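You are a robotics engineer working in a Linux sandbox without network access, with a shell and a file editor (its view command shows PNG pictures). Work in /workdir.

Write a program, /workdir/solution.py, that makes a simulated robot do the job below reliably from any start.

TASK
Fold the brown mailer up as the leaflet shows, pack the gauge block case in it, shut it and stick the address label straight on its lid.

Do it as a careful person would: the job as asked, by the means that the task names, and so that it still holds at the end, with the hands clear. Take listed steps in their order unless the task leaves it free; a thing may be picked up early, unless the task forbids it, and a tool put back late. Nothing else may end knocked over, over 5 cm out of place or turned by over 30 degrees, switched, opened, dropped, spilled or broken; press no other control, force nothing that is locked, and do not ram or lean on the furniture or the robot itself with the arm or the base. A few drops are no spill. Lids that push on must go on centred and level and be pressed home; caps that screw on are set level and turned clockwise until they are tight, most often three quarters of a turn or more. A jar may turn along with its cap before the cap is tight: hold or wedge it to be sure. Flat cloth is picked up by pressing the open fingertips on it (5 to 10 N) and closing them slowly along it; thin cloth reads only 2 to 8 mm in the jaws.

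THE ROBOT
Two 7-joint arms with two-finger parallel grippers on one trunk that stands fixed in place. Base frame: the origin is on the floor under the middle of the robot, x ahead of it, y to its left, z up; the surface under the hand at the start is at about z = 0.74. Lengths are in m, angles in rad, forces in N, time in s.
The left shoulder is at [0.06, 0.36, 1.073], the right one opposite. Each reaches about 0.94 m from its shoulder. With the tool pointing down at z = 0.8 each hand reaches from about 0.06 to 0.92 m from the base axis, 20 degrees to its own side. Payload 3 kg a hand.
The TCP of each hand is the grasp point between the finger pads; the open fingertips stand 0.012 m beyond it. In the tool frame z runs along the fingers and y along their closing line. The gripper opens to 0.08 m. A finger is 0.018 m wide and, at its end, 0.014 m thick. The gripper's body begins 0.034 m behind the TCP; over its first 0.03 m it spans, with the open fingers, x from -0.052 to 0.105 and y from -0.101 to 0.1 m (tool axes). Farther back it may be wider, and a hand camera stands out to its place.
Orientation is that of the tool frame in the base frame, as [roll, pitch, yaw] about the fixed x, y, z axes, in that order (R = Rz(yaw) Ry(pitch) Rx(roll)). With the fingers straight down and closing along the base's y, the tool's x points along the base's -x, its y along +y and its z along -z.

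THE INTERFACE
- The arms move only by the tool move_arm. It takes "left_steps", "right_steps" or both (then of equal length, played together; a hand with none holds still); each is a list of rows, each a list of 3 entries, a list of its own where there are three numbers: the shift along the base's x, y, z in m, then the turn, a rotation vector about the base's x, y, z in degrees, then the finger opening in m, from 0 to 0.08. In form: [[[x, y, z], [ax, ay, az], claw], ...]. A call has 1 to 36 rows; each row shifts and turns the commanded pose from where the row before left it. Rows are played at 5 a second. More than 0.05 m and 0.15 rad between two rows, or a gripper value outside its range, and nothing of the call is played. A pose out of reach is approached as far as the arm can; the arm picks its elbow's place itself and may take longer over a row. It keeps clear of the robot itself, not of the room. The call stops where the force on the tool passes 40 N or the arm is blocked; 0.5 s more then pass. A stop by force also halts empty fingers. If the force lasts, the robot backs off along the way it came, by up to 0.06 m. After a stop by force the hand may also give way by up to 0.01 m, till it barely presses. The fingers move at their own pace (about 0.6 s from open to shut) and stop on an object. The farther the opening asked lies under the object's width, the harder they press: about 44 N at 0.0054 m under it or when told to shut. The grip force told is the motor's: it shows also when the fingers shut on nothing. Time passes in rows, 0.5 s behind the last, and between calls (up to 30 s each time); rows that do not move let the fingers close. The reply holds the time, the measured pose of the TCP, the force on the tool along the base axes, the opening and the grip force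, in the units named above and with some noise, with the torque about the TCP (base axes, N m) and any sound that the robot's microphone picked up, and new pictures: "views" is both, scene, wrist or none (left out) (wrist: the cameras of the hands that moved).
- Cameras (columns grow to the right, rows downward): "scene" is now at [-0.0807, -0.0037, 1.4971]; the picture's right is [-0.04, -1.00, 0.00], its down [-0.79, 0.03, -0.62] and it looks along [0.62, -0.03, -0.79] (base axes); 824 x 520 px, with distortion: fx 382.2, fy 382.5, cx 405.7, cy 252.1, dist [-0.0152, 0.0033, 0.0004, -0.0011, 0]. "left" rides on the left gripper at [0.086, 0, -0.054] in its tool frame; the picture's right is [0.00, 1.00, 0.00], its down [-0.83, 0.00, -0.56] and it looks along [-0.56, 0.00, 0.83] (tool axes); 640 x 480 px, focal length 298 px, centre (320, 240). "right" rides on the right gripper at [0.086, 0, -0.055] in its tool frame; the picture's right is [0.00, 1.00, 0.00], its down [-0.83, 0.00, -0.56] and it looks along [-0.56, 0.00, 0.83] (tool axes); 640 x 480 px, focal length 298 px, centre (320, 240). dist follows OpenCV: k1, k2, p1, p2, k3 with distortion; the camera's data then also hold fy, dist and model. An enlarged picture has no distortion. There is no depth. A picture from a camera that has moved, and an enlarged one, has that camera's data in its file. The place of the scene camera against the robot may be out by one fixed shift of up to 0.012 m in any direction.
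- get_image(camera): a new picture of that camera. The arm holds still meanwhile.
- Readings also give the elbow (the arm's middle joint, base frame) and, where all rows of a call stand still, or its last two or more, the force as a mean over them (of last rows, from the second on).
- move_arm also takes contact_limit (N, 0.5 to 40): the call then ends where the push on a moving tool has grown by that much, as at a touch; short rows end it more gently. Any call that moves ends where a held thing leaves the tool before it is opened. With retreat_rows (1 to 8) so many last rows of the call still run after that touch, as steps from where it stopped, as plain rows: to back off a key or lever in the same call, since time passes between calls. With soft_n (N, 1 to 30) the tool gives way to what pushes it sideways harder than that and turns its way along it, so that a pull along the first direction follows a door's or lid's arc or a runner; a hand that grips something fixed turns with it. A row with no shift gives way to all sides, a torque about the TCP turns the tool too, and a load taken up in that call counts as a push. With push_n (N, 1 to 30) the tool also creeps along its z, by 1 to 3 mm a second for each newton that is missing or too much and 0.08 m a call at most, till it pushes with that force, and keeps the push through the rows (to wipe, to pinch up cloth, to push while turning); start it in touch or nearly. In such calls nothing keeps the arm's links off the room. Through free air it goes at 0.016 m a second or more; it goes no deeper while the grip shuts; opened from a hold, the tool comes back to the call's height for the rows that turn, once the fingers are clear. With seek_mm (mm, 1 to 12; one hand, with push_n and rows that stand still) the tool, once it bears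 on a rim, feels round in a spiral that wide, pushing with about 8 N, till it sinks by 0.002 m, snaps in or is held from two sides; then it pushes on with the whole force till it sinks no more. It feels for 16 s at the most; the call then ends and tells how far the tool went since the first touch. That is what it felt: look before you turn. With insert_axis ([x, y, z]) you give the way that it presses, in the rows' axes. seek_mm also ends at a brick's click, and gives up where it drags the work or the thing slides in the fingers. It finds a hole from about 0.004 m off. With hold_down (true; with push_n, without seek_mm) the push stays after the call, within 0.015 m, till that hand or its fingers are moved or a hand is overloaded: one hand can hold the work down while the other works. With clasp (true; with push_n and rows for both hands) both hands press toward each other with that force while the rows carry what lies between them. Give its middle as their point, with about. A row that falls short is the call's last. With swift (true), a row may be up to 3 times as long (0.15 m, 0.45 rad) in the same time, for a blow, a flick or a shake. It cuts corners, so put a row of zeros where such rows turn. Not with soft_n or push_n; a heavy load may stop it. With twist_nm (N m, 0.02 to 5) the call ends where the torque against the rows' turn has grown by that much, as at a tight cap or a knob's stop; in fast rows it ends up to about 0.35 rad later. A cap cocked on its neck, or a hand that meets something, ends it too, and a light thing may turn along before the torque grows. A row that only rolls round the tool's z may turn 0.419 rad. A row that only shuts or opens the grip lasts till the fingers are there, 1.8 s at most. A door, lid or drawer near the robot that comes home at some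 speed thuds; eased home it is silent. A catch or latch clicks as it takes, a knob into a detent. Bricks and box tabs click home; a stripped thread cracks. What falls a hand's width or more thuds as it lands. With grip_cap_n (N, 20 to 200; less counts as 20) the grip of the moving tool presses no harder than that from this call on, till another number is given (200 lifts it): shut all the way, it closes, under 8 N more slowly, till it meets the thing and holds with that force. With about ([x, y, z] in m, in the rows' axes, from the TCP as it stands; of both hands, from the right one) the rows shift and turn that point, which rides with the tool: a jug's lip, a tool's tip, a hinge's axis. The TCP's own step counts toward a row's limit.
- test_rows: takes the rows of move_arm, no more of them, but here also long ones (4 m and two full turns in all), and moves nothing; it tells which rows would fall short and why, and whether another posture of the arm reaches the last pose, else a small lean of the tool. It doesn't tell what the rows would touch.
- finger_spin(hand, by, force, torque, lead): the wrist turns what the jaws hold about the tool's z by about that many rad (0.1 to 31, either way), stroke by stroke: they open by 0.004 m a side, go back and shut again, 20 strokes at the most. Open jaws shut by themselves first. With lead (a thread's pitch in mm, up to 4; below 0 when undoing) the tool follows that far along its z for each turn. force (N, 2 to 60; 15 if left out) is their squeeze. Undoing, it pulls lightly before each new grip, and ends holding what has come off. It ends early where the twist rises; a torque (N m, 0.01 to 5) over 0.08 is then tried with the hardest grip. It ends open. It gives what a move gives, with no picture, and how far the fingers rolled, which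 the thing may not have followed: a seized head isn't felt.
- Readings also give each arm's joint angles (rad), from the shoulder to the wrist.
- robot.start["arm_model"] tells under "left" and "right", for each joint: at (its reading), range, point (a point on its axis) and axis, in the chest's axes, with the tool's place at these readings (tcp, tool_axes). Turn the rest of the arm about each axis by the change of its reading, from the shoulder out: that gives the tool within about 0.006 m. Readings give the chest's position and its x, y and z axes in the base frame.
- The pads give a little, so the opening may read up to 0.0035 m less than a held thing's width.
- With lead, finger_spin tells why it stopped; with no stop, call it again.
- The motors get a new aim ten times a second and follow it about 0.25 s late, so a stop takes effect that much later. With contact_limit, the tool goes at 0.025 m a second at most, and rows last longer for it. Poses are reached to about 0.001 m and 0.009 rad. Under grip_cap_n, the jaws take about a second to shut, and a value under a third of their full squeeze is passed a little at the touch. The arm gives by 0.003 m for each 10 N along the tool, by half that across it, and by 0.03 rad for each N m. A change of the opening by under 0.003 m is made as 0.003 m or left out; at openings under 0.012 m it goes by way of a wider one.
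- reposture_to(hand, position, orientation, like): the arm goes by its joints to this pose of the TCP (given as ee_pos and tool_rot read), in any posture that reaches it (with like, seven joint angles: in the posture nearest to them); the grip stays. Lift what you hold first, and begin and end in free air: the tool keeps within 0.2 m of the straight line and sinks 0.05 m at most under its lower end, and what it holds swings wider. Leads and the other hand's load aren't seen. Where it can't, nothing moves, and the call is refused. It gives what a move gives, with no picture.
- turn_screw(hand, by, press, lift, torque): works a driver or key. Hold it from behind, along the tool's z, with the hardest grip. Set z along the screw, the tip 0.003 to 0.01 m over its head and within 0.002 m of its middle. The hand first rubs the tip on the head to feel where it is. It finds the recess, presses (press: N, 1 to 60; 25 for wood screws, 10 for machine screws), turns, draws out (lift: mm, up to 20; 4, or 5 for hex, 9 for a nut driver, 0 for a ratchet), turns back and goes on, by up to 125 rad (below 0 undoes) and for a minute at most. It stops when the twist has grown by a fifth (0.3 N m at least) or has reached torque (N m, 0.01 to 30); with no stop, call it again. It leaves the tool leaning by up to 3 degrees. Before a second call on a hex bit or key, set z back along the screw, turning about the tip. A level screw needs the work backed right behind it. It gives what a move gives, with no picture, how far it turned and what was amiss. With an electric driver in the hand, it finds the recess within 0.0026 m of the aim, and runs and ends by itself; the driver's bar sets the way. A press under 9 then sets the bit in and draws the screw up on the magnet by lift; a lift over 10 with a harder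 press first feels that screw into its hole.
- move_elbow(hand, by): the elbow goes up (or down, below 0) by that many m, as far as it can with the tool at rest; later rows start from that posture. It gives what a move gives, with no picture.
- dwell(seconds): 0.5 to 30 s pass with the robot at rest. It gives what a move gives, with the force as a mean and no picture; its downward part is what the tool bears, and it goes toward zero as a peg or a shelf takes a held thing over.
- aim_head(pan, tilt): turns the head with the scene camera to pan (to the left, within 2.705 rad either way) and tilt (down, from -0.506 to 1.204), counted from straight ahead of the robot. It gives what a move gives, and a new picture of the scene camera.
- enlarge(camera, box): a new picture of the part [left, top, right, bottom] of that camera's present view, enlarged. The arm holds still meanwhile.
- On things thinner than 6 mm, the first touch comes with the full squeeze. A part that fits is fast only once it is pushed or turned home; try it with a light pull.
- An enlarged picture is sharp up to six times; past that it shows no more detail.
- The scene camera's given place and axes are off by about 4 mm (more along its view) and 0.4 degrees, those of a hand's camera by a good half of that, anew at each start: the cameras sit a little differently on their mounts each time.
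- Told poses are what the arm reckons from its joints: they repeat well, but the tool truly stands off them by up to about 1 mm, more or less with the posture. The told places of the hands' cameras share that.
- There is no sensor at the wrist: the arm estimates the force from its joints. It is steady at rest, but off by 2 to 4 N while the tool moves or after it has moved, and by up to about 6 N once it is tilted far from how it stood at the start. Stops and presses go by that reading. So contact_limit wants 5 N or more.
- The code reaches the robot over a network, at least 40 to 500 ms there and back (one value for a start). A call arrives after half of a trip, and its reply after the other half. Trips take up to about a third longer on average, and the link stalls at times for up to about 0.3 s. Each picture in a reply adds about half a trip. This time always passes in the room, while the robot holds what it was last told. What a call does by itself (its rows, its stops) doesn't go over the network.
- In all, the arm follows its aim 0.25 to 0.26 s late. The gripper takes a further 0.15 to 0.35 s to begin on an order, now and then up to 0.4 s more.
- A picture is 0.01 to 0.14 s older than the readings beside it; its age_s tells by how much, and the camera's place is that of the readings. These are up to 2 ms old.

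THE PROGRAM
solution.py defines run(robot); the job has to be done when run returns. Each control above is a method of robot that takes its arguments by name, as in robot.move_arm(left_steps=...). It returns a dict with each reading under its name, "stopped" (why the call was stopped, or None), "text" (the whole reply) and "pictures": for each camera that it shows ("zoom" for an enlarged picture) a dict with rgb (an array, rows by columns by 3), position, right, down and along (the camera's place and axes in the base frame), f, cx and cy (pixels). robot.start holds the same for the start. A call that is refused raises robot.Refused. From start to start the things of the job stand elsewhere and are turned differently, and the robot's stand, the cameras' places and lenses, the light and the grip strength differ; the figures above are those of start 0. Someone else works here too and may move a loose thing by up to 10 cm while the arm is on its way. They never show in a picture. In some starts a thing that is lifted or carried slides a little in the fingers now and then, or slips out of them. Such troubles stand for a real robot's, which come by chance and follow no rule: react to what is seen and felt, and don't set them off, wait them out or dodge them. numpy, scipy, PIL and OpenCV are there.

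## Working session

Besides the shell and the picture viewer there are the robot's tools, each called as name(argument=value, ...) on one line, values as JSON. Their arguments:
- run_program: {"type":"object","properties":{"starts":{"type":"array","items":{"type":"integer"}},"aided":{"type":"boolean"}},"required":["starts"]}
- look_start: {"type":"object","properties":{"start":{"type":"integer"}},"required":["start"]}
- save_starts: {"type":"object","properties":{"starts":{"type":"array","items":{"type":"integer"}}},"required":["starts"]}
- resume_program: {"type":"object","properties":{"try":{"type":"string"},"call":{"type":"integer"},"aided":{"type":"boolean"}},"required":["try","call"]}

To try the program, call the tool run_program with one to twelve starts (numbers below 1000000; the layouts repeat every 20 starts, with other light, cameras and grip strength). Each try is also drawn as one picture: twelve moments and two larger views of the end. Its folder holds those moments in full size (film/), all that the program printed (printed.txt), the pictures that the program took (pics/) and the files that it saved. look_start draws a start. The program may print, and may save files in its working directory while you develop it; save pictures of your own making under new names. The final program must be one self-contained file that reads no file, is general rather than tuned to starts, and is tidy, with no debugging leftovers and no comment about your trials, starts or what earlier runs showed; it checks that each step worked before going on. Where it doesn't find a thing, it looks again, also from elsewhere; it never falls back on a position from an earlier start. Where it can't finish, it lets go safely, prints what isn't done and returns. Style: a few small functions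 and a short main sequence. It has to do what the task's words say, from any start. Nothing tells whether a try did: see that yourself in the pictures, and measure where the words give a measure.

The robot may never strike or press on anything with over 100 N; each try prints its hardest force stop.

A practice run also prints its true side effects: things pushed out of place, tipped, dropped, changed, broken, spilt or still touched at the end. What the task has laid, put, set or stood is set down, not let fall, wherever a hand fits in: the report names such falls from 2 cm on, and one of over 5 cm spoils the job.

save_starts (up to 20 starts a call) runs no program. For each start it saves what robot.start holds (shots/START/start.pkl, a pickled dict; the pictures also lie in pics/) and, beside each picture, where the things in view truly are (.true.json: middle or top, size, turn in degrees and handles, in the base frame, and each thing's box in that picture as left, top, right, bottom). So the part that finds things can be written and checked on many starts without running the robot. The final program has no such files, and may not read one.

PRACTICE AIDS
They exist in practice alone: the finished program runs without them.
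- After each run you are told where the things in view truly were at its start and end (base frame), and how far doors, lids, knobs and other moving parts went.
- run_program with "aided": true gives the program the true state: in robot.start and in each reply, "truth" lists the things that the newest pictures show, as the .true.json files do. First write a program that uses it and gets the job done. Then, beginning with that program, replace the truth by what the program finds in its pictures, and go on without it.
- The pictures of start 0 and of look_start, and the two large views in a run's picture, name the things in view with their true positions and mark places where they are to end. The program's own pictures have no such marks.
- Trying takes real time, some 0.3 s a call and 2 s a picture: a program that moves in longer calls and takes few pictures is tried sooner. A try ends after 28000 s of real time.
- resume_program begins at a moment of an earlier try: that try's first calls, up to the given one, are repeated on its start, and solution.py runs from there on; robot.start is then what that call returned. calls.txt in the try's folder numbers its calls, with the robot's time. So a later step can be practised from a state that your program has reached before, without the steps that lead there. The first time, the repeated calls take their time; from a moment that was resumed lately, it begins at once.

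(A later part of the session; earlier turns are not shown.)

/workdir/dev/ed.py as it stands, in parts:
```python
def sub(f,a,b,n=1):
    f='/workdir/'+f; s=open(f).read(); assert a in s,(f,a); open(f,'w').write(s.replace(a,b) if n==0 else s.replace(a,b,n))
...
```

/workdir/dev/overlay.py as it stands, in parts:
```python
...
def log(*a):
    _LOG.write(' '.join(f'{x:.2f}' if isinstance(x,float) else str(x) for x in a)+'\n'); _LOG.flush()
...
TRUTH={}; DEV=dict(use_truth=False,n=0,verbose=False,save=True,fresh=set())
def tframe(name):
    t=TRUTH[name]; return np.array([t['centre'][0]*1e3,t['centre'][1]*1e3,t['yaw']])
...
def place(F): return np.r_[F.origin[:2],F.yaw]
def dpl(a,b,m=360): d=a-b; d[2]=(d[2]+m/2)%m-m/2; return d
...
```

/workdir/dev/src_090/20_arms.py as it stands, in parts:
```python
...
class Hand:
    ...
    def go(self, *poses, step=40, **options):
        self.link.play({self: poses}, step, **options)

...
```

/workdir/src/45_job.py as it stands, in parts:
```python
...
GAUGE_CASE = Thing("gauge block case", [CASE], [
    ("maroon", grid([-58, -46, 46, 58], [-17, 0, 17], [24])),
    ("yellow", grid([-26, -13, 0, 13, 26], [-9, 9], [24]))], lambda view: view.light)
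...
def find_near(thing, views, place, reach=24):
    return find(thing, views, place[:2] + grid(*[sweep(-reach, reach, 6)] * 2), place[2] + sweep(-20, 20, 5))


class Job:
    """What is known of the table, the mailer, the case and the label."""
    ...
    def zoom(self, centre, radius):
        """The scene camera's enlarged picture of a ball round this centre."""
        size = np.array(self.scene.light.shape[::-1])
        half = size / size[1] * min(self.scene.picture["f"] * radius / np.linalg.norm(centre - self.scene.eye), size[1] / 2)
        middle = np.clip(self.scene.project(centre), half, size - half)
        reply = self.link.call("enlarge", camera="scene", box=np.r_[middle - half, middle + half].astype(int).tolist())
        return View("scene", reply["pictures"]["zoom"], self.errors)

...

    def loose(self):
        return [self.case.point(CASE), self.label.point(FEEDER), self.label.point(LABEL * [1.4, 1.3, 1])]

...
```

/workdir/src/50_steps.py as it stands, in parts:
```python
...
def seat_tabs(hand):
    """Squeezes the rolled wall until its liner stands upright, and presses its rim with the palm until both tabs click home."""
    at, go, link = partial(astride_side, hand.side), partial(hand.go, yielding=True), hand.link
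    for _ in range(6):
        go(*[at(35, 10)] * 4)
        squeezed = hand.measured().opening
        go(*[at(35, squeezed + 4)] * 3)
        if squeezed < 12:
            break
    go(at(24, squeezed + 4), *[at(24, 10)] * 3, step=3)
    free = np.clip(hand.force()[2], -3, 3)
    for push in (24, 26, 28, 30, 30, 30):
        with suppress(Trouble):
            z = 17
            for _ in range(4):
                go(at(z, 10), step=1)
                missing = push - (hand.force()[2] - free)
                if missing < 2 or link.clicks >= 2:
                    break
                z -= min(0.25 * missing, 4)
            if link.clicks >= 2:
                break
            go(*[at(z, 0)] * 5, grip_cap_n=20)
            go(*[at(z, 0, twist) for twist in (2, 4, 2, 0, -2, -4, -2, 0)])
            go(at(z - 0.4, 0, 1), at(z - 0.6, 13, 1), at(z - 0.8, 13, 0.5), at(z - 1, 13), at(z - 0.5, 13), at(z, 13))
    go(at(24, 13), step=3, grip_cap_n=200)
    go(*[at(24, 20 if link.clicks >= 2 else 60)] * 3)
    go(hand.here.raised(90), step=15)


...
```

```bash
cd /workdir; cat src/55_place.py src/70_main.py
```

```text
# ---------------------------------------------------------------- making room

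def thinned(path, count=12):
    return [path[int(round(i))] for i in np.linspace(0, len(path) - 1, min(count, len(path)))]


def handiness(hand, path, clearance):
    """How easily the hand follows a path in the base frame and how clear of things it stays (1 is ample)."""
    path = thinned(path)
    gap = clearance(underside(hand_parts(path)), [0, 0, 0])
    return min(hand.postures([Frame().place], [path[0].raised(HOVER), *path], 1)[1][0], 1, 0.3 + gap / 35)


def handiest(options, clearance):
    """The best of these (hand, path), and its handiness."""
    merits = [handiness(*option, clearance) for option in options]
    return *options[np.argmax(merits)], max(merits)


def routes_to(job, points, goal):
    """Rows of frames, the best first, by which the mailer (these points) gets to the goal without brushing anything or tipping off."""
    first, last = job.box.place, goal.copy()
    last[2] = first[2] + (last[2] - first[2] + 180) % 360 - 180
    spots = (first[:2] + last[:2]) / 2 + grid(sweep(-120, 120, 20), sweep(-140, 140, 20))
    routes = np.array([[first, [*spot, np.interp(early, [0, 1], [first[2], end])],
                        [*spot, np.interp(late, [0, 1], [first[2], end])], [*last[:2], end]]
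                       for spot in spots for early, late in ((0, 0), (0, 0.5), (0, 1), (0.5, 0.5), (0.5, 1), (1, 1))
                       for end in (last[2], last[2] - 360 * np.sign(last[2] - first[2])) if abs(end - first[2]) < 225])
    legs, clearance, gaps = np.diff(routes, axis=1), job.room.clearance(job.loose()), []
    for share in sweep(0.07, 1, 0.07):
        places = routes[:, :3] + share * legs
        middles = places[..., :2] + 50 * np.moveaxis(heading(places[..., 2] + 90)[:2], 0, -1)
        footing = np.minimum(job.room.footing(places), job.room.footing(middles)) - 35
        gaps.append(np.minimum(clearance(points, places), 2 * footing))
    cost = (np.minimum(np.concatenate(gaps, 1) - 25, 0) ** 2).mean(1) + np.linalg.norm(legs, axis=2).sum(1) / 10
    bearable = cost.min() + 80
    while cost.min() < bearable:
        best = routes[cost.argmin()]
        yield [Frame(*a + share * (b - a)) for a, b in zip(best, best[1:]) if np.any(a != b)
               for share in sweep(0, 1, 1 / np.max(np.abs(b - a) / [8, 8, 2.5]))[1:]]
        cost[np.linalg.norm(routes[:, 1] - best[1], axis=1) < 75] = np.inf


def in_nook(nook, camera, gap=0):
    """The shut fingers at table level in an inner corner of the flat blank's outline."""
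    half = np.abs(tool(camera).as_matrix()[:2, :2]) @ [FINGER_WIDTH / 2, FINGER_THICKNESS]
    return tip_at((*nook + np.sign(nook) * (half + gap), 0), tool(camera))


def cage(job, frames):
    """The best paths for two hands that hold the flat blank by opposite corners through these frames, and their merit."""
    clearance, best = job.room.clearance(job.loose()), (None, -np.inf)
    for far, side, order in product(((134.3, 54.3), (73, 197.8)), HANDS, (1, -1)):
        nooks = np.array([(-134.3, -54.3), far])[::order] * [side, 1]
        if min(frame.R.apply([*nooks[0] - nooks[1], 0])[1] for frame in frames) < 60:
            continue
        picks = [handiest([(hand, [frames[0].pose(in_nook(nook, camera, 8)),
                                   *[frame.pose(in_nook(nook, camera, 1)) for frame in frames],
                                   frames[-1].pose(in_nook(nook, camera, 5))]) for camera in range(0, 360, 45)], clearance)
                 for hand, nook in zip(job.hands.values(), nooks)]
        best = max(best, ({hand: path for hand, path, _ in picks}, min(pick[2] for pick in picks)), key=lambda pair: pair[1])
    return best


def first_stretch(job, frames):
    """The merit, the hands' paths and the last frame of as many frames as they manage in one go and can go on from."""
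    frames, picks = [job.box, *frames], []
    counts = {sum(abs(frame.yaw - job.box.yaw) < swing for frame in frames) for swing in (95, 75, 55, 35, 20)}
    for count in sorted(counts | {min(*counts, 10)})[::-1]:
        paths, merit = cage(job, frames[:count])
        if count < len(frames) and merit > 0.15:
            merit = min(merit, cage(job, frames[count - 1:count + 7])[1] + 0.1)
        picks.append((merit, paths, frames[count - 1]))
        if merit > 0.45:
            break
    return max(picks, key=lambda pick: pick[0])


def slide_blank(job, goal):
    """Both hands slide the flat blank toward the goal; tells whether there is room for that."""
    stretches = (first_stretch(job, frames) for frames in islice(routes_to(job, underside(job.mailer().slabs), goal), 3))
    _, paths, last = next((stretch for stretch in stretches if stretch[0] > 0.15), (0, None, None))
    if not paths:
        return False
    for hand, path in paths.items():
        hand.prepare(Frame(), thinned(path))
    job.approach(hand, path[0])
    for hand, path in paths.items():
        table = max(hand.feel_table(path[0]), 0)
        paths[hand] = [pose.moved(z=table + 1.2) for pose in path]
        hand.go(paths[hand][0], step=1)
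    job.link.play({hand: path[1:2] for hand, path in paths.items()}, 2)
    job.link.play({hand: path[1:] for hand, path in paths.items()})
    job.box = last
    return True


CARRYING_TRAY = Pose(np.array([-35, -53, 40.0]), tool(180, 0, 20), 30)


def carry_tray(job, goal):
    """The left hand takes the mailer along by its front wall."""
    frames = next(routes_to(job, underside(job.mailer().slabs + hand_parts([CARRYING_TRAY])), goal))
    hand, grip = job.hands[LEFT], rocked(CARRYING_TRAY, job.folds["floor"])
    grip = job.box.pose(grip.moved(y=-40 * heading(job.folds["front"])[0]))
    path = [frame.pose(CARRYING_TRAY.moved(z=6).opened(0)) for frame in (job.box, *frames)]
    job.hands[RIGHT].park()
    hand.prepare(Frame(), [grip, *thinned(path)])
    job.approach(hand, grip.backed(60))
    hand.pinch(grip, 0)
    hand.go(*path, step=15)
    hand.go(hand.here.moved(z=-5.5), step=2)
    hand.let_go(0)
    job.box = frames[-1]
    return True


def better_site(job, paths, keep_off):
    """A place for the mailer where these (hand, path) are easier and clearer of things, if that is called for."""
    points = underside([part for _, path in paths for part in hand_parts(thinned(path, 40))] + job.mailer().slabs)
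    paths = [(hand, thinned(path)) for hand, path in paths]
    room, tray_room = job.room.clearance(job.loose()), job.room.clearance(keep_off)

    def ease(places):
        return np.min([hand.postures(places, [path[0].raised(HOVER), *path], 1)[1] for hand, path in paths], 0).clip(-1, 1)

    def merit(places, ease):
        gap = np.minimum(room(points, places), tray_room(underside(job.mailer().slabs), places))
        askew = np.abs((places[:, 2] + 270) % 360 - 180)
        novelty = [np.abs((places - place) / [50, 50, 16]).max(1) - 0.5 for place in job.shunned]
        footing = np.minimum(job.room.behind_edge(places) - 45, job.room.left - places[:, 1] - 130)
        return np.min([ease, 0.3 + np.minimum(gap, 25) / 35, footing / 30, (38 - askew) / 20, *novelty], 0)

    def sites(fineness):
        return grid(job.room.edge + np.linspace(65, 305, 5 * fineness), np.linspace(-240, 160, 5 * fineness),
                    np.linspace(-114, -66, 3 * fineness))

    here = job.box.place[None]
    now = merit(here, ease(here))[0]
    if now > 0.55:
        return None
    places = sites(5)
    bother = np.abs(places - [*here[0, :2], -90]) @ [3e-4, 3e-4, 2e-3]
    likely = np.argsort(bother - merit(places, ndimage.zoom(ease(sites(1)).reshape(5, 5, 3), 5, order=1).ravel()))[:120:4]
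    places, merits = places[likely], merit(places[likely], ease(places[likely]))
    best = np.argmax(merits - bother[likely])
    return places[best] if merits[best] > now + 0.12 else None


def make_room(job, paths, keep_off=()):
    """Moves the mailer to where these hand paths have room, if it can be moved as it is."""
    flat = max(job.folds.values()) < 15
    tray = 60 < job.folds["front"] < 110 and max(job.folds["lid"], job.folds["tuck"]) < 15
    for _ in range(12):
        goal = better_site(job, paths, keep_off) if flat or tray else None
        if goal is None:
            return
        if (slide_blank if flat else carry_tray)(job, goal):
            job.look()
        else:
            job.shunned.append(goal)
    raise Trouble("there is no room for the mailer")


# ---------------------------------------------------------------- the job

Step = namedtuple("Step", "words action folds slack check", defaults=({}, 0, lambda job: True))
STEPS = [
    Step("raise the front wall", raise_front, {"front": 46}, 20),
    Step("crease the front wall", crease_front, {"front": 89, "left front ear": -22, "right front ear": -22}, 12),
    Step("raise the back wall", crack_back, {"floor": 0, "back": 19}, 6),
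    Step("crease the back wall", crease_back, {"floor": 0, "back": 88, "left back ear": -15, "right back ear": -15}, 12),
    *[Step(f"fold the {HANDS[side]} {name} ear", partial(fold_ear, side=side, end=end), {f"{HANDS[side]} {name} ear": 89}, 15)
      for side in (RIGHT, LEFT) for name, end in (("back", 1), ("front", -1))],
    *[Step(f"roll the {name} wall", partial(roll_side, side=side), {f"{name} wall": 90, f"{name} rim": 85, f"{name} liner": 95}, 10,
           lambda job, side=side: job.clicked[side] >= 2) for side, name in HANDS.items()],
    *[Step(f"fold the {HANDS[side]} wing", partial(fold_wing, side=side), {f"{HANDS[side]} wing": 91}, 10) for side in (RIGHT, LEFT)],
    Step("pack the case", pack_case, check=case_in_tray),
    Step("centre the case", centre_case, check=case_centred),
    Step("fold the tuck flap", fold_tuck, {"lid": 0, "tuck": 63}, 12),
    Step("shut the lid", shut_lid, {"lid": 90, "tuck": 84}, 12, lambda job: job.folds["lid"] > 84),
    Step("stick the label on", stick_label, check=label_on_lid),
    Step("press the label down", press_label, {"lid": 90}, 6, label_straight),
]


def withdraw(job):
    """Lets go of the card and takes the hands away, the one that was at work first."""
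    for hand in sorted(job.hands.values(), key=lambda hand: hand is not job.link.mover) * 2:
        with suppress(Trouble):
            if hand.aim.p[2] < HOVER - 5:
                hand.go(hand.here.moved(z=3), step=2, yielding=True)
                hand.jaws(0 if hand.laden else max(hand.aim.opening, 60), 3, yielding=True, grip_cap_n=200)
                hand.go(hand.here.backed(50), step=10, yielding=True)
            hand.park()


def went_through(job, words, action):
    """Whether the action ran to its end; if not, the hands are taken away."""
    try:
        action(job)
        return True
    except Trouble as trouble:
        print(f"Trying to {words}: {trouble}")
        if isinstance(trouble, OutOfReach):
            job.shunned.append(job.box.place)
        withdraw(job)
        return False


def attempt(job, step):
    """Does a step and looks whether it worked; if not, does it again."""
    job.shunned.clear()
    for _ in range(5):
        went_through(job, step.words, step.action)
        if not any(went_through(job, "find the mailer", partial(Job.look, expected=step.folds)) for _ in range(2)):
            raise Trouble("the mailer is not to be seen")
        if all(job.folds[name] > angle - step.slack for name, angle in step.folds.items() if angle > 0) and step.check(job):
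            return
    raise Trouble(f"every try to {step.words} failed")


def get_ready(job):
    for pan, tilt in ((0, 0.88), (0.12, 0.82), (-0.12, 0.82), (0, 0.94)):
        with suppress(Trouble):
            return job.survey(pan, tilt)
    raise Trouble("the mailer, the case and the label are not all to be seen")


def run(robot):
    job, remaining = Job(robot), list(STEPS)
    try:
        get_ready(job)
        while remaining:
            attempt(job, remaining[0])
            remaining.pop(0)
        print("The mailer is folded, packed, shut and labelled.")
    except Trouble as trouble:
        print(f"Stopping, because {trouble}. Not done: {', '.join(step.words for step in remaining)}.")
    withdraw(job)
```

```bash
cd /workdir; cat src/60_pack.py; cat dev/mk.sh dev/overlay.py dev/b.sh
```

```text
# ---------------------------------------------------------------- packing and labelling

CASE_GRIP, CARRYING_HEIGHT = tip_at((35, 0, 1), tool(0, 0, 20.5)), 128
LABEL_SPOT = np.array([19, -5, 0])
SLANTED = Rotation.from_euler("xyz", (34.6, -18.3, -11.5), degrees=True)


def carrying(middle, R=Rotation.identity(), opening=0):
    """The hand with the gripped case's middle at this point."""
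    return Pose(np.array(middle) + R.apply(CASE_GRIP.p), R * CASE_GRIP.R, opening)


INTO_TRAY = [carrying(spot, SLANTED) for spot in ((0, -62, 125), (0, -10, 105), (-1, 3, 60), (-2, 4, 44))]


def case_grip(job, case):
    """The right hand's best way from gripping the case by one end to the front of the tray, and its merit.

    The way leads round the lid; only if that is hard does it lead over it.
    """
    (x, y, _), best = job.box.local(case.origin), (None, -np.inf)
    for corners, height in (([(np.clip(x, -220, 220), min(y, front), 0) for front in (-110, -160)], CARRYING_HEIGHT), ([(0, -105, 0)], 240)):
        options = []
        for half_turn, corner in product((0, 180), corners):
            yaws = np.interp([0, 0.8, 1], [0, 1], (np.array([case.yaw + half_turn, job.box.yaw]) + 290) % 360 - 290)
            first, corner, last = np.c_[[case.origin[:2], *job.box.point([corner, (0, -130, 0)])[:, :2]], yaws]
            way = [Frame(*place).pose(carrying((0, 0, height))) for place in np.linspace(first, corner, 5)]
            way += [Frame(*place).pose(carrying((0, 0, z)))
                    for *place, z in np.linspace([*corner, height], [*last, CARRYING_HEIGHT], 4)[1:]]
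            options.append((job.hands[RIGHT], [Frame(*first).pose(carrying((0, 0, 12), opening=80)), *way]))
        best = max(best, handiest(options, round_case(job))[1:], key=lambda pick: pick[1])
        if best[1] > 0.45:
            break
    return best


def round_case(job):
    return job.room.clearance(job.loose()[1:] + list(map(job.box.point, job.mailer().slabs)))


def case_drags(job, clearance):
    """Straight ways across the table, shortest first, that end where the hand fits round the case."""
    shifts = grid(sweep(-280, 280, 35), sweep(-280, 280, 35), sweep(-60, 60, 30))
    shifts = shifts[np.argsort(np.linalg.norm(shifts, axis=1))][1:]
    ways = job.case.place + sweep(0, 1, 0.125)[:, None] * shifts[:, None]
    gaps, hand = clearance(underside([CASE]), ways), underside(hand_parts([carrying((0, 0, 12), opening=80)]))
    passable = (gaps >= np.minimum(gaps[:, :1], 15) - 2).all(1) & (job.room.footing(ways[:, -1]) > 70)
    return ways[passable & (np.maximum(*[clearance(hand, ways[:, -1] + [0, 0, yaw]) for yaw in (0, 180)]) > 14)]


def free_case(job, wanted):
    """Drags the case by its top to where gripping it has at least this merit; tells whether there is such a place."""
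    clearance, hand, best = round_case(job), job.hands[RIGHT], None
    for way in thinned(case_drags(job, clearance), 70):
        _, merit = case_grip(job, Frame(*way[-1]))
        if merit > wanted:
            _, path, ease = handiest([(hand, [Frame(*place).pose(tip_at((0, 0, 24), tool(camera), opening)) for place in way])
                                      for camera, opening in ((90, 80), (270, 80), (0, 24), (180, 24))], clearance)
            if ease + 0.15 > wanted:
                wanted, best = min(merit, ease + 0.15) + 0.05, path
        if wanted > 0.7:
            break
    if best:
        hand.prepare(Frame(), best)
        hand.descend(best[0].backed(60))
        job.recognise(GAUGE_CASE, job.case, hand)
        hand.press(best[0], 11)
        hand.go(*[pose.moved(z=hand.here.p[2] - pose.p[2]) for pose in best[1:]], step=5)
        hand.rise()
    return bool(best)


def grip_slide(view, hand):
    """How far the case has slid along itself in the fingers, beyond the error of measuring; it is then hidden in the view."""
    pose, ends = hand.measured(), block(51, 23, -67.5, 67.5)[..., [2, 0, 1]] + [0, 0, 12]

    def predict(slide):
        corners = turn("y", slide[2]).apply(np.r_[CASE, ends].reshape(-1, 3) - [35, 0, 12]) + [35 + slide[0], slide[3], slide[1]]
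        return [list(view.project(pose.p + (pose.R * CASE_GRIP.R.inv()).apply(corners - CASE_GRIP.p)).reshape(2, 4, 2, 2))]

    slide, share = match([view], predict, np.zeros(4), [6, 3, 5, 1], (30, 14, 6), lambda view: view.light - 1.5 * view.warm)
    if share < 0.35 or np.abs(slide / [14, 8, 9, 5]).max() > 1:
        raise Trouble("the case has slid in the fingers")
    view.hidden = np.maximum(view.hidden, cv2.dilate(view.cover(predict(slide)[0]), np.ones((15, 15))))
    return slide[0] - np.clip(slide[0], -5, 1)


def take_case(job):
    """Gets the right hand round the case; gives the way from there to the front of the tray."""
    hand = job.hands[RIGHT]
    for drags in range(4):
        job.case = job.locate(GAUGE_CASE)
        path, merit = case_grip(job, job.case)
        if merit > 0.55 or drags == 3 or not free_case(job, max(merit + 0.12, 0.25)):
            break
    if merit < 0.2:
        raise Trouble("there is no room to grip the case")
    hand.prepare(Frame(), path + [job.box.pose(pose) for pose in INTO_TRAY])
    hand.descend(path[0].backed(60))
    job.recognise(GAUGE_CASE, job.case, hand)
    hand.reach(path[0])
    return path


def pack_case(job):
    """Lowers the case slantwise, so that the hand fits in beside the lid, and lets go once it is on the floor."""
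    right = job.hands[RIGHT]
    make_room(job, [(right, [carrying((0, -130, CARRYING_HEIGHT)), *INTO_TRAY]), *closing_paths(job)],
              [job.case.point(block(330, 220, 0, 200)), *round_feeder(job)])
    path = take_case(job)
    right.jaws(0, 3)
    if not 45 < right.measured().opening < 56:
        raise Trouble("the case is not between the fingers")
    try:
        right.go(path[1], step=15)
        grip_slide(job.view(right.name), right)
        right.go(*path[2:], job.box.pose(INTO_TRAY[0]), step=20)
        view = job.view(right.name)
        along = grip_slide(view, right)
        job.confirm(view)
        inward = [job.box.pose(pose.moved(x=-along)) for pose in INTO_TRAY]
        right.go(*inward[:2], step=20)
        right.go(inward[2], step=5)
        right.go(inward[3], step=2)
    except Trouble:
        put_back(job, path)
        raise
    right.jaws(58, 4)
    right.go(inward[1].opened(58), job.box.pose(carrying((0, -100, 160), SLANTED, 58)), step=10)


def put_back(job, path):
    """Sets the case down where it came from, if the right hand still has it."""
    hand = job.hands[RIGHT]
    if 45 < hand.measured().opening < 56:
        way = [*map(job.box.pose, INTO_TRAY[1::-1]), *path[:0:-1]]
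        nearest = np.argmin([np.linalg.norm(pose.p - hand.aim.p) for pose in way])
        hand.go(*[pose.moved(z=25) for pose in way[nearest:]], step=20)
        hand.go(path[0].opened(0).moved(z=30), step=10)
        hand.go(path[0].opened(0).moved(z=1), step=3, contact_limit=15)


def case_in_tray(job):
    """Where the case lies on the mailer's floor; None if it is not there."""
    with suppress(Trouble):
        case = find_near(GAUGE_CASE, [job.zoom(job.box.point([0, 0, 30]), 120)], job.box.place)
        if np.all(np.abs(job.box.local(case.point(CASE))[..., :2]) < [88, 60]):
            return Frame(*job.box.local(case.origin)[:2])


def off_centre(case):
    """How far to the right the case lies where the lid's wings come down."""
    return case.point([0, -26, 0])[0]


def case_centred(job):
    case = case_in_tray(job)
    return case and abs(off_centre(case)) < 5.5


def centre_case(job):
    """Makes way for the lid's wings: one finger draws the case toward the other, which is outside a side wall."""
    case, hand = case_in_tray(job), job.hands[RIGHT]
    if not case or abs(off_centre(case)) < 4.5:
        return
    y, side = case.origin[1], -np.sign(off_centre(case))

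    def astride(wall, opening):
        return holding(side * (wall - opening / 2), y - 4, tool(270, 270, 33), opening, CARD + 24)

    job.prepare({hand: [astride(93, 80).backed(90), astride(93, 80)]})
    hand.reach(astride(93, 80).backed(8))
    hand.go(astride(89.5, 80).moved(z=4), step=1)
    hand.press(astride(89.5, 80), 15)
    for opening in sweep(80, 80 - 0.8 * abs(off_centre(case)), 4)[1:]:
        hand.go(*[hand.here.moved(x=side * (hand.aim.opening - opening) / 2).opened(opening)] * 3)
    hand.go(hand.here.moved(z=8), step=2)
    hand.jaws(80)
    hand.go(hand.here.backed(90), step=15)


def on_label(y, z, pitch, camera_side, opening=0, edge=0):
    """The fingertips (or a spot edge mm above them) over the label's middle line, pointing along it and down by pitch."""
    return tip_at((0, y, z), tool(mirror(camera_side, 0), 270, 90 - pitch), opening, (0, -camera_side * edge))


def round_feeder(job):
    """The room that a hand needs at the label."""
    parts = hand_parts([job.label.pose(on_label(y, 75, 46, LEFT)) for y in (-60, -28)])
    return [part for part in parts if part[:, 2].min() < 65]


def taking(side, pitch):
    """From high above to the label's free end, and up again with it."""
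    way = ((-58, 115, 30), (-58, 83, 30), (-28, 75, 30), (-28, 90, 0), (-34, 135, 0))
    return [on_label(20, 252, 46, side, 30), *[on_label(y, z, pitch, side, w) for y, z, w in way], on_label(20, 252, 46, side)]


def laying(side):
    """The ways to roll the label onto the lid, to bring the upper finger down on it, and to peel the lower one off."""
    lower = ((-11, 135, 48), (-11, 106, 48), (-11, 99, 48), (-18, 84, 48), (-22, 73, 48), (-23, 66, 48), (-19.5, 68, 62), (-16, 69, 75))
    return ([on_label(*spot, side) for spot in lower],
            [on_label(-16 - 0.41 * w, 69, 75 + 0.68 * w, side, w, -w / 2) for w in sweep(4, 44, 4)],
            [on_label(22, LID_TOP - 5.5, 105, side, w, w / 2 + FINGER_THICKNESS) for w in sweep(44, 80, 4)])


def label_spot(job):
    return Frame(*job.box.point(LABEL_SPOT)[:2], job.box.yaw)


def label_grip(job):
    """The handiest hand for taking and laying the label, the side of its camera and its pitch at the feeder."""
    clearance, picks = job.room.clearance([]), []
    for hand, side, pitch in product(job.hands.values(), HANDS, (46, 54)):
        merit = min(handiness(hand, list(map(frame.pose, path)), clearance)
                    for frame, path in ((job.label, taking(side, pitch)), (label_spot(job), sum(laying(side), []))))
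        picks.append((min(merit, 0.7) - pitch / 80, hand, side, pitch))
    return max(picks, key=lambda pick: pick[0])[1:]


def take_label(job, hand, take):
    """Pinches the label's free end and peels the rest off the feeder."""
    hand.prepare(job.label, take)
    hand.go(take[1])
    job.recognise(WAITING_LABEL, job.label, hand)
    hand.go(take[2], step=15)
    hand.go(take[3], step=5)
    hand.jaws(12, 3)
    hand.jaws(0, 3)
    hand.laden = True
    hand.go(*take[4:6], step=4)
    hand.go(take[6], step=20)


def lay_label(job, hand, side):
    """Lays the label's far end on the lid and lowers the rest; one finger then holds it down while the other peels off."""
    other, (lower, spread, peel) = job.hands[-hand.side], laying(side)
    other.park()
    hand.prepare(label_spot(job), [*lower, peel[-1]])
    job.watch(other)
    hand.go(lower[0], step=15)
    job.confirm(job.view(other.name))
    hand.go(lower[1], step=15)
    hand.go(*lower[2:], step=3)
    hand.laden = False
    hand.go(*spread, spread[-1], yielding=True)
    hand.go(peel[0], step=1.5, yielding=True)
    hand.go(*peel, peel[-1], peel[-1].moved(y=-2, z=12), yielding=True)


def stick_label(job):
    if not any(hand.laden for hand in job.hands.values()):
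        job.label = job.locate(WAITING_LABEL, job.label.place[:2] + grid(*[sweep(-132, 132, 12)] * 2))
        hand, side, pitch = label_grip(job)
        take_label(job, hand, taking(side, pitch))
        job.lay_label = partial(lay_label, job, hand, side)
    job.lay_label()


def label_on_lid(job):
    """Where the label lies on the lid; None if it is not there."""
    with suppress(Trouble):
        return find_near(STUCK_LABEL, [job.zoom(job.box.point([0, 0, LID_TOP]), 110)], label_spot(job).place)


def label_straight(job):
    label = label_on_lid(job)
    return label and abs(label.yaw - job.box.yaw) < 6 and np.all(np.abs(job.box.local(label.point(LABEL))[..., :2]) < [80, 56])


def press_label(job):
    hand, middle = job.hands[RIGHT], job.box.local((label_on_lid(job) or label_spot(job)).origin)
    dabs = [tip_at((x, y, LID_TOP - 4 - 0.05 * (52.5 - y)), tool(0)) for x, y in middle[:2] + grid([-19, 0, 19], [27, 9, -9, -27])]
    job.prepare({hand: dabs})
    hand.descend(dabs[0].moved(z=16))
    hand.go(*[dab.moved(z=z) for dab in dabs for z in (15, 9, 4, 0, 0, 0, 15)], step=15)


#!/bin/bash
# mk.sh [run:start call]...: solution.py = sources + overlay + stdin; embeds the states saved at or before those calls (picked by clock in resume)
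cd /workdir; { cat src/*.py dev/overlay.py; echo "STATES={}"; while [ -n "$1" ]; do python3 dev/state.py $1 $2; shift; shift; done; cat -; } > solution.py; python3 -m py_compile solution.py
# ======== development overlay
import builtins, pickle, base64, traceback
np.set_printoptions(precision=1,suppress=True,linewidth=220)
_LOG=open('log.txt','w')
def log(*a):
    _LOG.write(' '.join(f'{x:.2f}' if isinstance(x,float) else str(x) for x in a)+'\n'); _LOG.flush()
def print(*a): log("PRINT",*[str(x)[:110] for x in a])
NAMES={'front':'front wall','back':'back wall','lid':'lid','tuck':'tuck flap'}
for _n in('left','right'):
    NAMES.update({f'{_n} back ear':f'{_n} back ear',f'{_n} front ear':f'{_n} front ear',f'{_n} wall':f'{_n} outer wall',f'{_n} rim':f'{_n} wall top',f'{_n} liner':f'{_n} inner wall',f'{_n} wing':f'{_n} lid wing'})
def short(n): return ''.join(w[0] for w in NAMES[n].split()).upper()
TRUTH={}; DEV=dict(use_truth=False,n=0,verbose=False,save=True,fresh=set())
def tframe(name):
    t=TRUTH[name]; return np.array([t['centre'][0]*1e3,t['centre'][1]*1e3,t['yaw']])
def tfolds(): return {k:TRUTH['brown mailer '+v]['now'] for k,v in NAMES.items() if 'brown mailer '+v in TRUTH}
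def fstr(f,keys=None): return ' '.join(f'{short(k)}={f[k]:.0f}' for k in (keys or NAMES) if k in f and (keys or abs(f[k])>1.5))
def place(F): return np.r_[F.origin[:2],F.yaw]
def dpl(a,b,m=360): d=a-b; d[2]=(d[2]+m/2)%m-m/2; return d
def note(st):
    DEV['fresh']={t['name'] for t in st.get('truth') or []}
    for t in st.get('truth') or []:
        if sum(u['name']==t['name'] for u in st['truth'])>1 or t['name']=='setting ring': continue
        o=TRUTH.get(t['name'])
        if o and 'centre' in t and not t['name'].startswith('brown mailer') and np.linalg.norm(np.subtract(o['centre'],t['centre']))>.004 and t['name'] not in DEV.get('held',()):
            log(f"@{st['clock']} MOVED",t['name'],o['centre'],o.get('yaw'),'->',t['centre'],t.get('yaw'),t.get('tilt'),st['left_ee_pos'],st['right_ee_pos'])
        if o and t['name']=='brown mailer' and np.linalg.norm(np.subtract(o['centre'],t['centre']))>.008 and min(st[h+'_ee_pos'][2] for h in('left','right'))>.81:
            log(f"@{st['clock']} BOX JUMP",o['centre'],o['yaw'],'->',t['centre'],t['yaw'],st['left_ee_pos'],st['right_ee_pos'])
        TRUTH[t['name']]=t
_call=Link.call
def call(self,control,**a):
    st=_call(self,control,**a); note(st)
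    for l in st.get('text','').split('\n'):
        if l and not l.startswith(('clock','left_','right_','chest','head','left joints','right joints','stopped: None','taken','stops so far','truth')) and 'times; it has' not in l: log(f"@{st['clock']} >>",l.replace('approached as far as the arm can','').replace('; the commanded pose is now the measured one','').replace('the force on the tool passed its limit','force').split('(the readings')[0][:130])
    if control=='move_arm':
        for h in self.hands.values():
            f=np.linalg.norm(h.reading('contact_force'))
            if f>DEV.get('fmax',(0,))[0]: DEV['fmax']=(round(float(f)),h.name,f"@{st['clock']}")
        if DEV['verbose']: log(f"  @{st['clock']}",*[x for h in self.hands.values() if h.name+'_steps' in a for x in(h.name[0],h.frame.local(h.measured().p),'f',h.force(),'w',round(h.measured().opening,1))],fstr(tfolds(),DEV.get('show')),tframe('brown mailer') if TRUTH else '')
    return st
Link.call=call
_postures=Hand.postures
def postures(self,*a):
    q,e=_postures(self,*a); DEV['ease']=e[0]; return q,e
Hand.postures=postures
_site=better_site
def better_site(job,*a):
    r=_site(job,*a)
    if r is not None and DEV.get('sites'): log('   site',DEV.get('step'),job.box.place,'->',r,*DEV.pop('merits',()))
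    return r
_prepare=Hand.prepare
def prepare(self,frame,path,out=0):
    try: _prepare(self,frame,path,out)
    finally:
        if DEV.get('ease',1)<0.3: log('   ease',DEV.get('step'),self.name,float(DEV['ease']),len(path))
Hand.prepare=prepare
_feel=Hand.feel_table
def feel(self,pose):
    r=_feel(self,pose)
    if abs(r-0.3)>0.8: log('   table',self.name,float(r),self.force())
    return r
Hand.feel_table=feel
def save_views(job,views,tag,**more):
    if not DEV['save']: return
    DEV['n']+=1
    pickle.dump(dict(tag=tag,views=[(v.camera,{**v.picture,'rgb':cv2.imencode('.png',v.picture['rgb'])[1]},cv2.imencode('.png',np.uint8(v.hidden))[1]) for v in views],errors=job.errors,box=place(job.box),folds=dict(job.folds),truth=dict(TRUTH),tfolds=tfolds(),fresh=DEV['fresh'],clock=job.link.state['clock'],**more),open(f"look{DEV['n']:02d}.pkl",'wb'))
def save_state(job):
    pickle.dump(dict(errors=job.errors,folds=job.folds,frames={k:place(getattr(job,k)) for k in('box','case','label')},room=(job.room.edge,job.room.slant,cv2.imencode('.png',np.uint8(job.room.heights/10))[1].tobytes(),job.room.left),openings={s:h.aim.opening for s,h in job.hands.items()}),open(f"state_{job.link.state['clock']}.pkl",'wb'))
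def resume(robot):
    DEV['which'],blob=STATES[min(STATES,key=lambda t:abs(t-robot.start['clock']))]
    d=pickle.loads(base64.b64decode(blob)); robot.start.setdefault('arm_model',d['arm_model']); job=Job(robot); note(robot.start)
    job.errors.update(d['errors']); job.folds=d['folds']
    for k,v in d['frames'].items(): setattr(job,k,Frame(*v))
    job.room=Room.__new__(Room); job.room.left=(*d['room'],job.label.origin[1]+65)[3]; job.room.edge,job.room.slant=d['room'][:2]; job.room.heights=10.*cv2.imdecode(np.frombuffer(d['room'][2],np.uint8),0)
    for h in job.hands.values():
        h.frame=job.box
        if h.aim.opening<6: h.aim=h.aim.opened(0)
    job.scene=job.view('scene'); return job
def snap(job,tag,centre=(0,0,40),r=130,hands=()):
    save_views(job,[job.zoom(job.box.point(centre),r),*[job.view(h) for h in hands]],tag,hands=hands_of(job))
def step(words): return next(s for s in STEPS if words in s.words)
_cal=Job.calibrate
def calibrate(self,views):
    save_views(self,[self.scene,*views],'calibrate'); _cal(self,views)
    log('calibrated',*[np.round(e,2).tolist() for e in self.errors.values()],'box err',dpl(place(self.box),tframe('brown mailer')) if TRUTH else '')
Job.calibrate=calibrate
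_views=Job.views
def views(self):
    v=_views(self); DEV['views']=v; return v
Job.views=views
_look=Job.look
_fit=fit_mailer
def fit_mailer(views,place,folds,expected):
    r=_fit(views,place,folds,expected); DEV['share']=float(r[2])
    if r[2]<.55:
        log('   low share',*r[::2],fstr(r[1]))
        if TRUTH and DEV['use_truth'] and TRUTH['brown mailer']['centre'][2]<.76: return tframe('brown mailer'),{**r[1],**tfolds()},1
    return r
def look(self,expected={}):
    changed=expected
    before=dict(self.folds); b0=place(self.box); DEV['views']=None
    try: r=_look(self,changed)
    finally:
        if DEV['views']: save_views(self,DEV['views'],DEV.get('step',''),changed=dict(changed),before=before,box0=b0)
    keys=[k for k in changed if k in NAMES]
    if TRUTH:
        tf=tfolds(); e=dpl(place(self.box),tframe('brown mailer')); bad=[k for k in tf if abs(self.folds[k]-tf[k])>7 and 'rim' not in k and 'liner' not in k]
        msg=f"@{self.link.state['clock']} {DEV.get('step','')}: {fstr(tf,keys) if keys else 'moved'}",'err',e,*[f'{short(k)}{tf[k]:.0f}{self.folds[k]-tf[k]:+.0f}' for k in bad],*([DEV['share']] if DEV['share']<.7 else []),'F',DEV.pop('fmax',(0,))[0]
        if keys or bad or np.abs(e).max()>2.5 or 'label' in msg[0] or 'case' in msg[0]: log(*msg)
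        if DEV['use_truth'] and (bad or np.abs(e).max()>4): log('   OVERRIDE'); self.box=Frame(*tframe('brown mailer')); self.folds.update(tf)
    else: log(f"@{self.link.state['clock']} {DEV.get('step','')}:",place(self.box),fstr(self.folds,keys) if keys else 'moved',DEV['share'],'F',DEV.pop('fmax',(0,))[0])
    save_state(self); return r
Job.look=look
_locate=Job.locate
def locate(self,thing,*a):
    F=_locate(self,thing,*a); log('located',thing.name,place(F),'err',dpl(place(F),tframe(thing.name),180) if thing.name in TRUTH else ''); return F
Job.locate=locate
_handiest=handiest
def handiest(options,clearance):
    r=_handiest(options,clearance)
    if DEV.get('step','')[:4] in('stic',) and r[2]<.4: log('   handiest',r[0].name,[i for i,o in enumerate(options) if o[1] is r[1]],float(r[2]))
    return r
_cage=cage
def cage(job,frames):
    r=_cage(job,frames); return r
def steps(job,todo):
    for s in todo:
        DEV['step']=s.words.replace('the ',''); DEV['held']={'pack':['gauge block case'],'stic':['address label']}.get(s.words[:4],[])
        try:
            attempt(job,s)
        except Trouble as e: log('GAVE UP',s.words,e); return 1
        except Exception: log(f"@{job.link.state['clock']} FAILED",DEV['step'],fstr(tfolds()),traceback.format_exc(-3)); return 1
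_withdraw=withdraw
def withdraw(job):
    log('   at',*[f'{f.name}:{f.lineno}' for f in traceback.extract_tb(__import__('sys').exc_info()[2])[1:-2]],fstr(tfolds()),tframe('brown mailer') if TRUTH else '',*[x for h in job.hands.values() for x in (job.box.local(h.measured().p),h.force())]); _withdraw(job)
def hands_of(job): return {h.name:(h.measured().p,h.measured().R.as_rotvec(),h.measured().opening) for h in job.hands.values()}
def inhand(job,tag,hand):
    t=TRUTH.get('address label'); m=hand.measured()
    if t: log('   ',tag,hand.name,m.R.inv().apply(to_mm(t['centre'])-m.p),t.get('yaw'),round(hand.frame.yaw),t.get('tilt'),'w',m.opening)
_recognise=Job.recognise
def recognise(self,thing,frame,hand):
    _view=Job.view; V=[]; Job.view=lambda s,c:(V.append(_view(s,c)),V[-1])[1]
    try: _recognise(self,thing,frame,hand)
    finally: Job.view=_view; save_views(self,V,'recognise '+thing.name,frame=frame.place)
Job.recognise=recognise
_lol=label_on_lid
def label_on_lid(job):
    _zoom=Job.zoom; V=[]; Job.zoom=lambda s,*a:(V.append(_zoom(s,*a)),V[-1])[1]
    try: F=_lol(job)
    finally: Job.zoom=_zoom
    save_views(job,V,'label on lid')
    log('   label on lid',F and (job.box.local(F.origin)[:2],round(F.yaw-job.box.yaw,1))); END(job); return F
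_free=free_case
def free_case(job,w):
    r=_free(job,w); log('   drag',float(w),r); return r
_confirm=Job.confirm
def confirm(self,view):
    save_views(self,[view],'confirm '+DEV.get('step',''),hands=hands_of(self))
    for h in self.hands.values():
        if h.laden: inhand(self,'label',h)
    m=outline_match(view,map(self.box.point,self.shape().values()))
    if m<.7: log('   confirm',DEV.get('step'),float(m))
    _confirm(self,view)
Job.confirm=confirm
_slide=grip_slide
def grip_slide(view,hand):
    job=DEV['job']; save_views(job,[view],'slide',hands=hands_of(job)); t=TRUTH.get('gauge block case'); m=hand.measured()
    try: r=_slide(view,hand)
    except Trouble: r=None; raise
    finally: log('   slide',r,'true',t and (m.R*CASE_GRIP.R.inv()).inv().apply(to_mm(t['centre'])-m.p)+CASE_GRIP.p,t and t['tilt'])
    return r
_init=Job.__init__
def init(self,robot): _init(self,robot); DEV['job']=self; note(robot.start)
Job.__init__=init
def END(job):
    if not TRUTH: return
    B=Frame(*tframe('brown mailer'))
    log('END',*[x for n in('address label','gauge block case') for x in (n[:5],B.local(to_mm(TRUTH[n]['centre'])),dpl(tframe(n),B.place,180)[2],TRUTH[n].get('tilt'))],fstr(tfolds(),['lid','tuck','front','back']))
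#!/bin/bash
# b.sh run starts...: digest
r=$1; shift; /workdir/dev/bad.sh $r ${W:-140} "$@" | grep -v "MOVED\|JUMP\|slide\|label on lid\|: moved\|fold tuck flap: L=\|^#[0-9]* fold .* wing: .LW=9[0-5] err \[[^]]*\] \(L.W9.-[0-9]* \)*F" | awk '{k=$0; gsub(/#[0-9]+/,"",k); if(k!=p) print; p=k}'
```

```bash
cd /workdir; ls; ls -d */ | head; ls runs 2>/dev/null | tail -20; grep -h "MOVED gauge" -r --include=log.txt . 2>/dev/null | cut -c1-150 | awk '!s[$0]++' | tail -20; cat dev/ed.py; cat dev/fake.py | head -60
```

```text
__pycache__
dev
pics
runs
shots
solution.py
src
start0
__pycache__/
dev/
pics/
runs/
shots/
src/
start0/
090_start90
090_start91
090_start93
090_start97
090_start98
091_start100
091_start101
091_start102
091_start103
091_start106
091_start109
091_start110
091_start111
091_start112
091_start113
091_start114
091_start118
092_start111
093_start111
094_start111
@1530.7 MOVED gauge block case [0.608, 0.079, 0.755] -83.00 -> [0.624, 0.082, 0.755] -83.00 0 [0.6195, 0.0875, 0.8293] [0.5438, 0.0665, 0.8229]
@1531.5 MOVED gauge block case [0.624, 0.082, 0.755] -83.00 -> [0.629, 0.083, 0.755] -83.00 0 [0.6194, 0.0875, 0.8293] [0.5483, 0.0674, 0.8236]
@1535.2 MOVED gauge block case [0.629, 0.083, 0.755] -83.00 -> [0.65, 0.087, 0.755] -83.00 0 [0.6333, 0.0893, 0.8144] [0.5666, 0.071, 0.8057]
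@1297.9 MOVED gauge block case [0.496, 0.039, 0.755] -84.00 -> [0.508, 0.042, 0.755] -84.00 0 [0.5121, 0.0498, 0.8329] [0.4392, 0.0313, 0.8326]
@1303.3 MOVED gauge block case [0.508, 0.042, 0.755] -84.00 -> [0.52, 0.044, 0.755] -84.00 0 [0.518, 0.0493, 0.8249] [0.4463, 0.0332, 0.8065]
@1373.2 MOVED gauge block case [0.516, 0.043, 0.755] -84.00 -> [0.529, 0.045, 0.755] -85.00 0 [0.5339, 0.0536, 0.8369] [0.4581, 0.036, 0.8427]
@1381.0 MOVED gauge block case [0.531, 0.045, 0.755] -85.00 -> [0.549, 0.048, 0.755] -85.00 0 [0.5366, 0.052, 0.8153] [0.4688, 0.0376, 0.8058]
@1437.5 MOVED gauge block case [0.549, 0.048, 0.755] -85.00 -> [0.563, 0.05, 0.755] -86.00 0 [0.5599, 0.0574, 0.8291] [0.4833, 0.04, 0.8242]
@1438.6 MOVED gauge block case [0.563, 0.05, 0.755] -86.00 -> [0.567, 0.052, 0.755] -85.00 0 [0.5601, 0.0574, 0.8293] [0.4876, 0.0409, 0.8241]
@1443.6 MOVED gauge block case [0.567, 0.052, 0.755] -85.00 -> [0.588, 0.054, 0.755] -85.00 0 [0.5713, 0.0589, 0.8139] [0.5054, 0.0436, 0.8053]
@1500.5 MOVED gauge block case [0.588, 0.054, 0.755] -85.00 -> [0.603, 0.057, 0.755] -86.00 0 [0.5984, 0.0629, 0.8289] [0.5221, 0.0466, 0.823]
@1501.6 MOVED gauge block case [0.603, 0.057, 0.755] -86.00 -> [0.607, 0.058, 0.755] -85.00 0 [0.5987, 0.0631, 0.8291] [0.5268, 0.0478, 0.8239]
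@1506.3 MOVED gauge block case [0.607, 0.058, 0.755] -85.00 -> [0.629, 0.061, 0.755] -85.00 0 [0.612, 0.0649, 0.8146] [0.5452, 0.0503, 0.8054]
@1565.4 MOVED gauge block case [0.629, 0.061, 0.755] -85.00 -> [0.644, 0.063, 0.755] -85.00 0 [0.6407, 0.0686, 0.8294] [0.5636, 0.0526, 0.8241]
@1566.4 MOVED gauge block case [0.644, 0.063, 0.755] -85.00 -> [0.648, 0.065, 0.755] -84.00 0 [0.6406, 0.0686, 0.8294] [0.5671, 0.054, 0.8237]
@1571.5 MOVED gauge block case [0.648, 0.065, 0.755] -84.00 -> [0.669, 0.069, 0.755] -85.00 0 [0.6532, 0.0718, 0.8146] [0.5859, 0.0568, 0.8056]
@1270.9 MOVED gauge block case [0.599, 0.059, 0.755] -83.00 -> [0.529, 0.076, 0.758] -80.00 3 [0.4604, 0.0941, 0.7862] [0.4001, -0.4199, 1.0395]
@1356.8 MOVED gauge block case [0.53, 0.077, 0.755] -80.00 -> [0.54, 0.08, 0.755] -80.00 0 [0.5467, 0.085, 0.8329] [0.4735, 0.0627, 0.8319]
@1361.5 MOVED gauge block case [0.54, 0.08, 0.755] -80.00 -> [0.548, 0.083, 0.755] -80.00 0 [0.5442, 0.0856, 0.8168] [0.4768, 0.0649, 0.8044]
@1162.8 MOVED gauge block case [0.483, -0.058, 0.755] 104.00 -> [0.487, -0.056, 0.755] 105.00 0 [0.5169, -0.0404, 0.8106] [0.4177, -0.0747, 0.8262]
def sub(f,a,b,n=1):
    f='/workdir/'+f; s=open(f).read(); assert a in s,(f,a); open(f,'w').write(s.replace(a,b) if n==0 else s.replace(a,b,n))
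def cut(f,a,b,new):
    f='/workdir/'+f; s=open(f).read(); i=s.index(a); j=s.index(b,i) if b else len(s); open(f,'w').write(s[:i]+new+s[j:])
"""Kinematic stand-in for the robot, to catch programming errors and check sites offline."""
import sys,os,pickle,time; sys.path.insert(0,'/workdir/dev'); os.chdir('/tmp')
from layouts import truth
import glob
for f in sorted(glob.glob('/workdir/src/*.py')): exec(open(f).read().replace('    return places[best] if','    DEV["merits"]=np.round([now,merits[best]],2).tolist()\n    if merits[best]<.5: log("   tight",DEV["step"],*DEV["merits"])\n    return places[best] if'))
exec(open('/workdir/dev/overlay.py').read()); log=builtins.print; DEV['save']=False; DEV['sites']=1
class Fake:
    class Refused(Exception): pass
    def __init__(s,n): s.start=pickle.load(open(f'/workdir/shots/{n}/start.pkl','rb')); s.st=dict(s.start,text='',clock=0); s.rows=0
    def move_arm(s,**a):
        for h in('left','right'):
            for d,r,w in a.get(h+'_steps',[]):
                assert np.linalg.norm(d)<.05 and np.linalg.norm(np.radians(r))<.15 and 0<=w<=.08,(d,r,w)
                s.st[h+'_ee_pos']=np.add(s.st[h+'_ee_pos'],d); s.st[h+'_tool_rot']=(Rotation.from_rotvec(r,degrees=True)*Rotation.from_euler('xyz',s.st[h+'_tool_rot'])).as_euler('xyz')
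                s.st[h+'_gripper_width']=max(w,.05 if DEV.get('step')=='pack case' and h=='right' else .002); s.rows+=1
        return s.st
    def reposture_to(s,hand,position,orientation,like): s.st.update({hand+'_ee_pos':position,hand+'_tool_rot':orientation,hand+'_joint angles':like}); return s.st
    def dwell(s,seconds): return s.st
Hand.press=lambda self,pose,*a:self.descend(pose)
Job.look=lambda self,expected={}:(self.folds.update(expected),self.stand_back())
case_in_tray=lambda j:Frame(7*(-1)**j.link.robot.rows,0); Job.follow=lambda *a:0; label_on_lid=lambda j:None; grip_slide=lambda *a:0; Job.recognise=lambda *a:0; find_near=lambda t,v,p,r=0:Frame(*p); STEPS[:]=[s._replace(check=lambda j:True) for s in STEPS]; Job.extra=lambda *a:0; Job.view=lambda *a:0; Job.confirm=lambda *a:0
Hand.feel_table=lambda s,p:(s.descend(p),0)[1]
Job.locate=lambda self,thing,*a:self.case if thing is GAUGE_CASE else self.label
_fc=free_case
def free_case(job,w):
    P=[]; _p=Hand.prepare; Hand.prepare=lambda s,f,path,out=0:(P.extend(path),_p(s,f,path)); t=time.time(); r=_fc(job,w); Hand.prepare=_p
    if not r: return r
    d=P[-1].p-P[0].p; a=(P[-1].R*P[0].R.inv()).as_rotvec(degrees=True)[2]; log('   drag',d,round(a),'w',P[0].opening,'ease %.2f'%DEV['ease'],'cpu %.0f'%(time.time()-t)); job.case=Frame(*job.case.origin[:2]+d[:2],job.case.yaw+a); return r
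def setup(n):
    T=truth(n); job=Job(Fake(n)); fr=lambda k:np.array([T[k]['centre'][0]*1e3,T[k]['centre'][1]*1e3,T[k]['yaw']])
    job.box,job.case,job.label=[Frame(*fr(k)) for k in('brown mailer','gauge block case','address label')]
    V=[View(c,job.link.state['pictures'][c],job.errors) for c in job.errors]; _cal(job,V)
    for f in sorted(glob.glob('/workdir/runs/0[89]*/look01.pkl'))[::-1]:
        if int(f.split('start')[1].split('/')[0])%20==n%20 and os.path.exists(f.replace('look01','look05')):
            d=pickle.load(open(f,'rb'))
            if d['tag']!='calibrate': continue
            c,p,_=d['views'][0]; job.errors.update(pickle.load(open(f.replace('look01','look05'),'rb'))['errors']); V=[View(c,{**p,'rgb':cv2.imdecode(p['rgb'],1)},job.errors)]; break
    else: builtins.print('no survey for',n)
    job.room=Room(V[0],[*map(job.box.point,job.mailer().slabs),*job.loose()]); return job
if __name__=='__main__':
    for n in map(int,sys.argv[1:]):
        t0=time.time(); job=setup(n); print('=====',n,'edge',job.room.edge,place(job.box))
        steps(job,STEPS)
        log('rows',job.link.robot.rows,'cpu',time.time()-t0)
```

```bash
cd /workdir; cp -r src dev/src_094; cat > /tmp/e.py <<'E'
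import sys; sys.path.insert(0,'/workdir/dev')
from ed import *
sub('src/45_job.py','''    def loose(self):''','''    def follow_case(self):
        """Takes note if the case, while it is not yet packed, is seen at another place."""
        with suppress(Trouble):
            case = find_near(GAUGE_CASE, [self.zoom(self.case.origin, 200)], self.case.place, 114)
            if np.linalg.norm(case.origin - self.box.origin) > 60:
                self.case = case

    def loose(self):''')
sub('src/55_place.py','''    for _ in range(12):
        goal =''','''    job.follow_case()
    for _ in range(12):
        goal =''')
sub('src/50_steps.py','''    for _ in range(6):
        go(*[at(35, 10)] * 4)''','''    for _ in range(4):
        go(*[at(35, 10)] * 4)''')
sub('dev/fake.py','Job.follow=lambda','Job.follow_case=lambda')
E
python3 /tmp/e.py; cat >> dev/overlay.py <<'E'
_follow=Job.follow_case
def follow_case(self):
    o=self.case; _follow(self)
    if np.abs(dpl(place(o),place(self.case),180)).max()>4: log('   followed',place(o),'->',place(self.case),'err',dpl(place(self.case),tframe('gauge block case'),180) if TRUTH else '')
Job.follow_case=follow_case
E
timeout 300 python3 dev/fake.py 11 2>&1 | tail -15
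```

```text
PRINT ===== 11 edge 296.0 [491.6 -11.2  73.6]
   site raise front wall [491.6 -11.2  73.6] -> [451.   26.7 -90. ] -6.28 1.0
   site raise front wall [440.5  -3.2  38.9] -> [411.   -6.7 -90. ] -4.55 1.0
   site raise front wall [411.   -4.1   4.2] -> [401.   -6.7 -90. ] -2.81 1.0
   site crease back wall [401.   -6.7 -90. ] -> [ 371.    10.  -107.1] -0.25 1.0
   site fold right back ear [ 371.    10.  -107.1] -> [411.   43.3 -90. ] -0.15 0.66
   site fold right front ear [411.   43.3 -90. ] -> [441.  143.3 -86.6] 0.39 0.71
   site fold left back ear [441.  143.3 -86.6] -> [391. -40. -90.] -1.46 0.6
   site fold left front ear [391. -40. -90.] -> [ 471.  -40. -114.] 0.25 0.69
   site roll left wall [ 471.  -40. -114.] -> [431.   43.3 -96.9] -1.32 0.96
   site pack case [431.   43.3 -96.9] -> [431.   43.3 -76.3] -0.02 0.91
rows 3084 cpu 58.87230396270752
```

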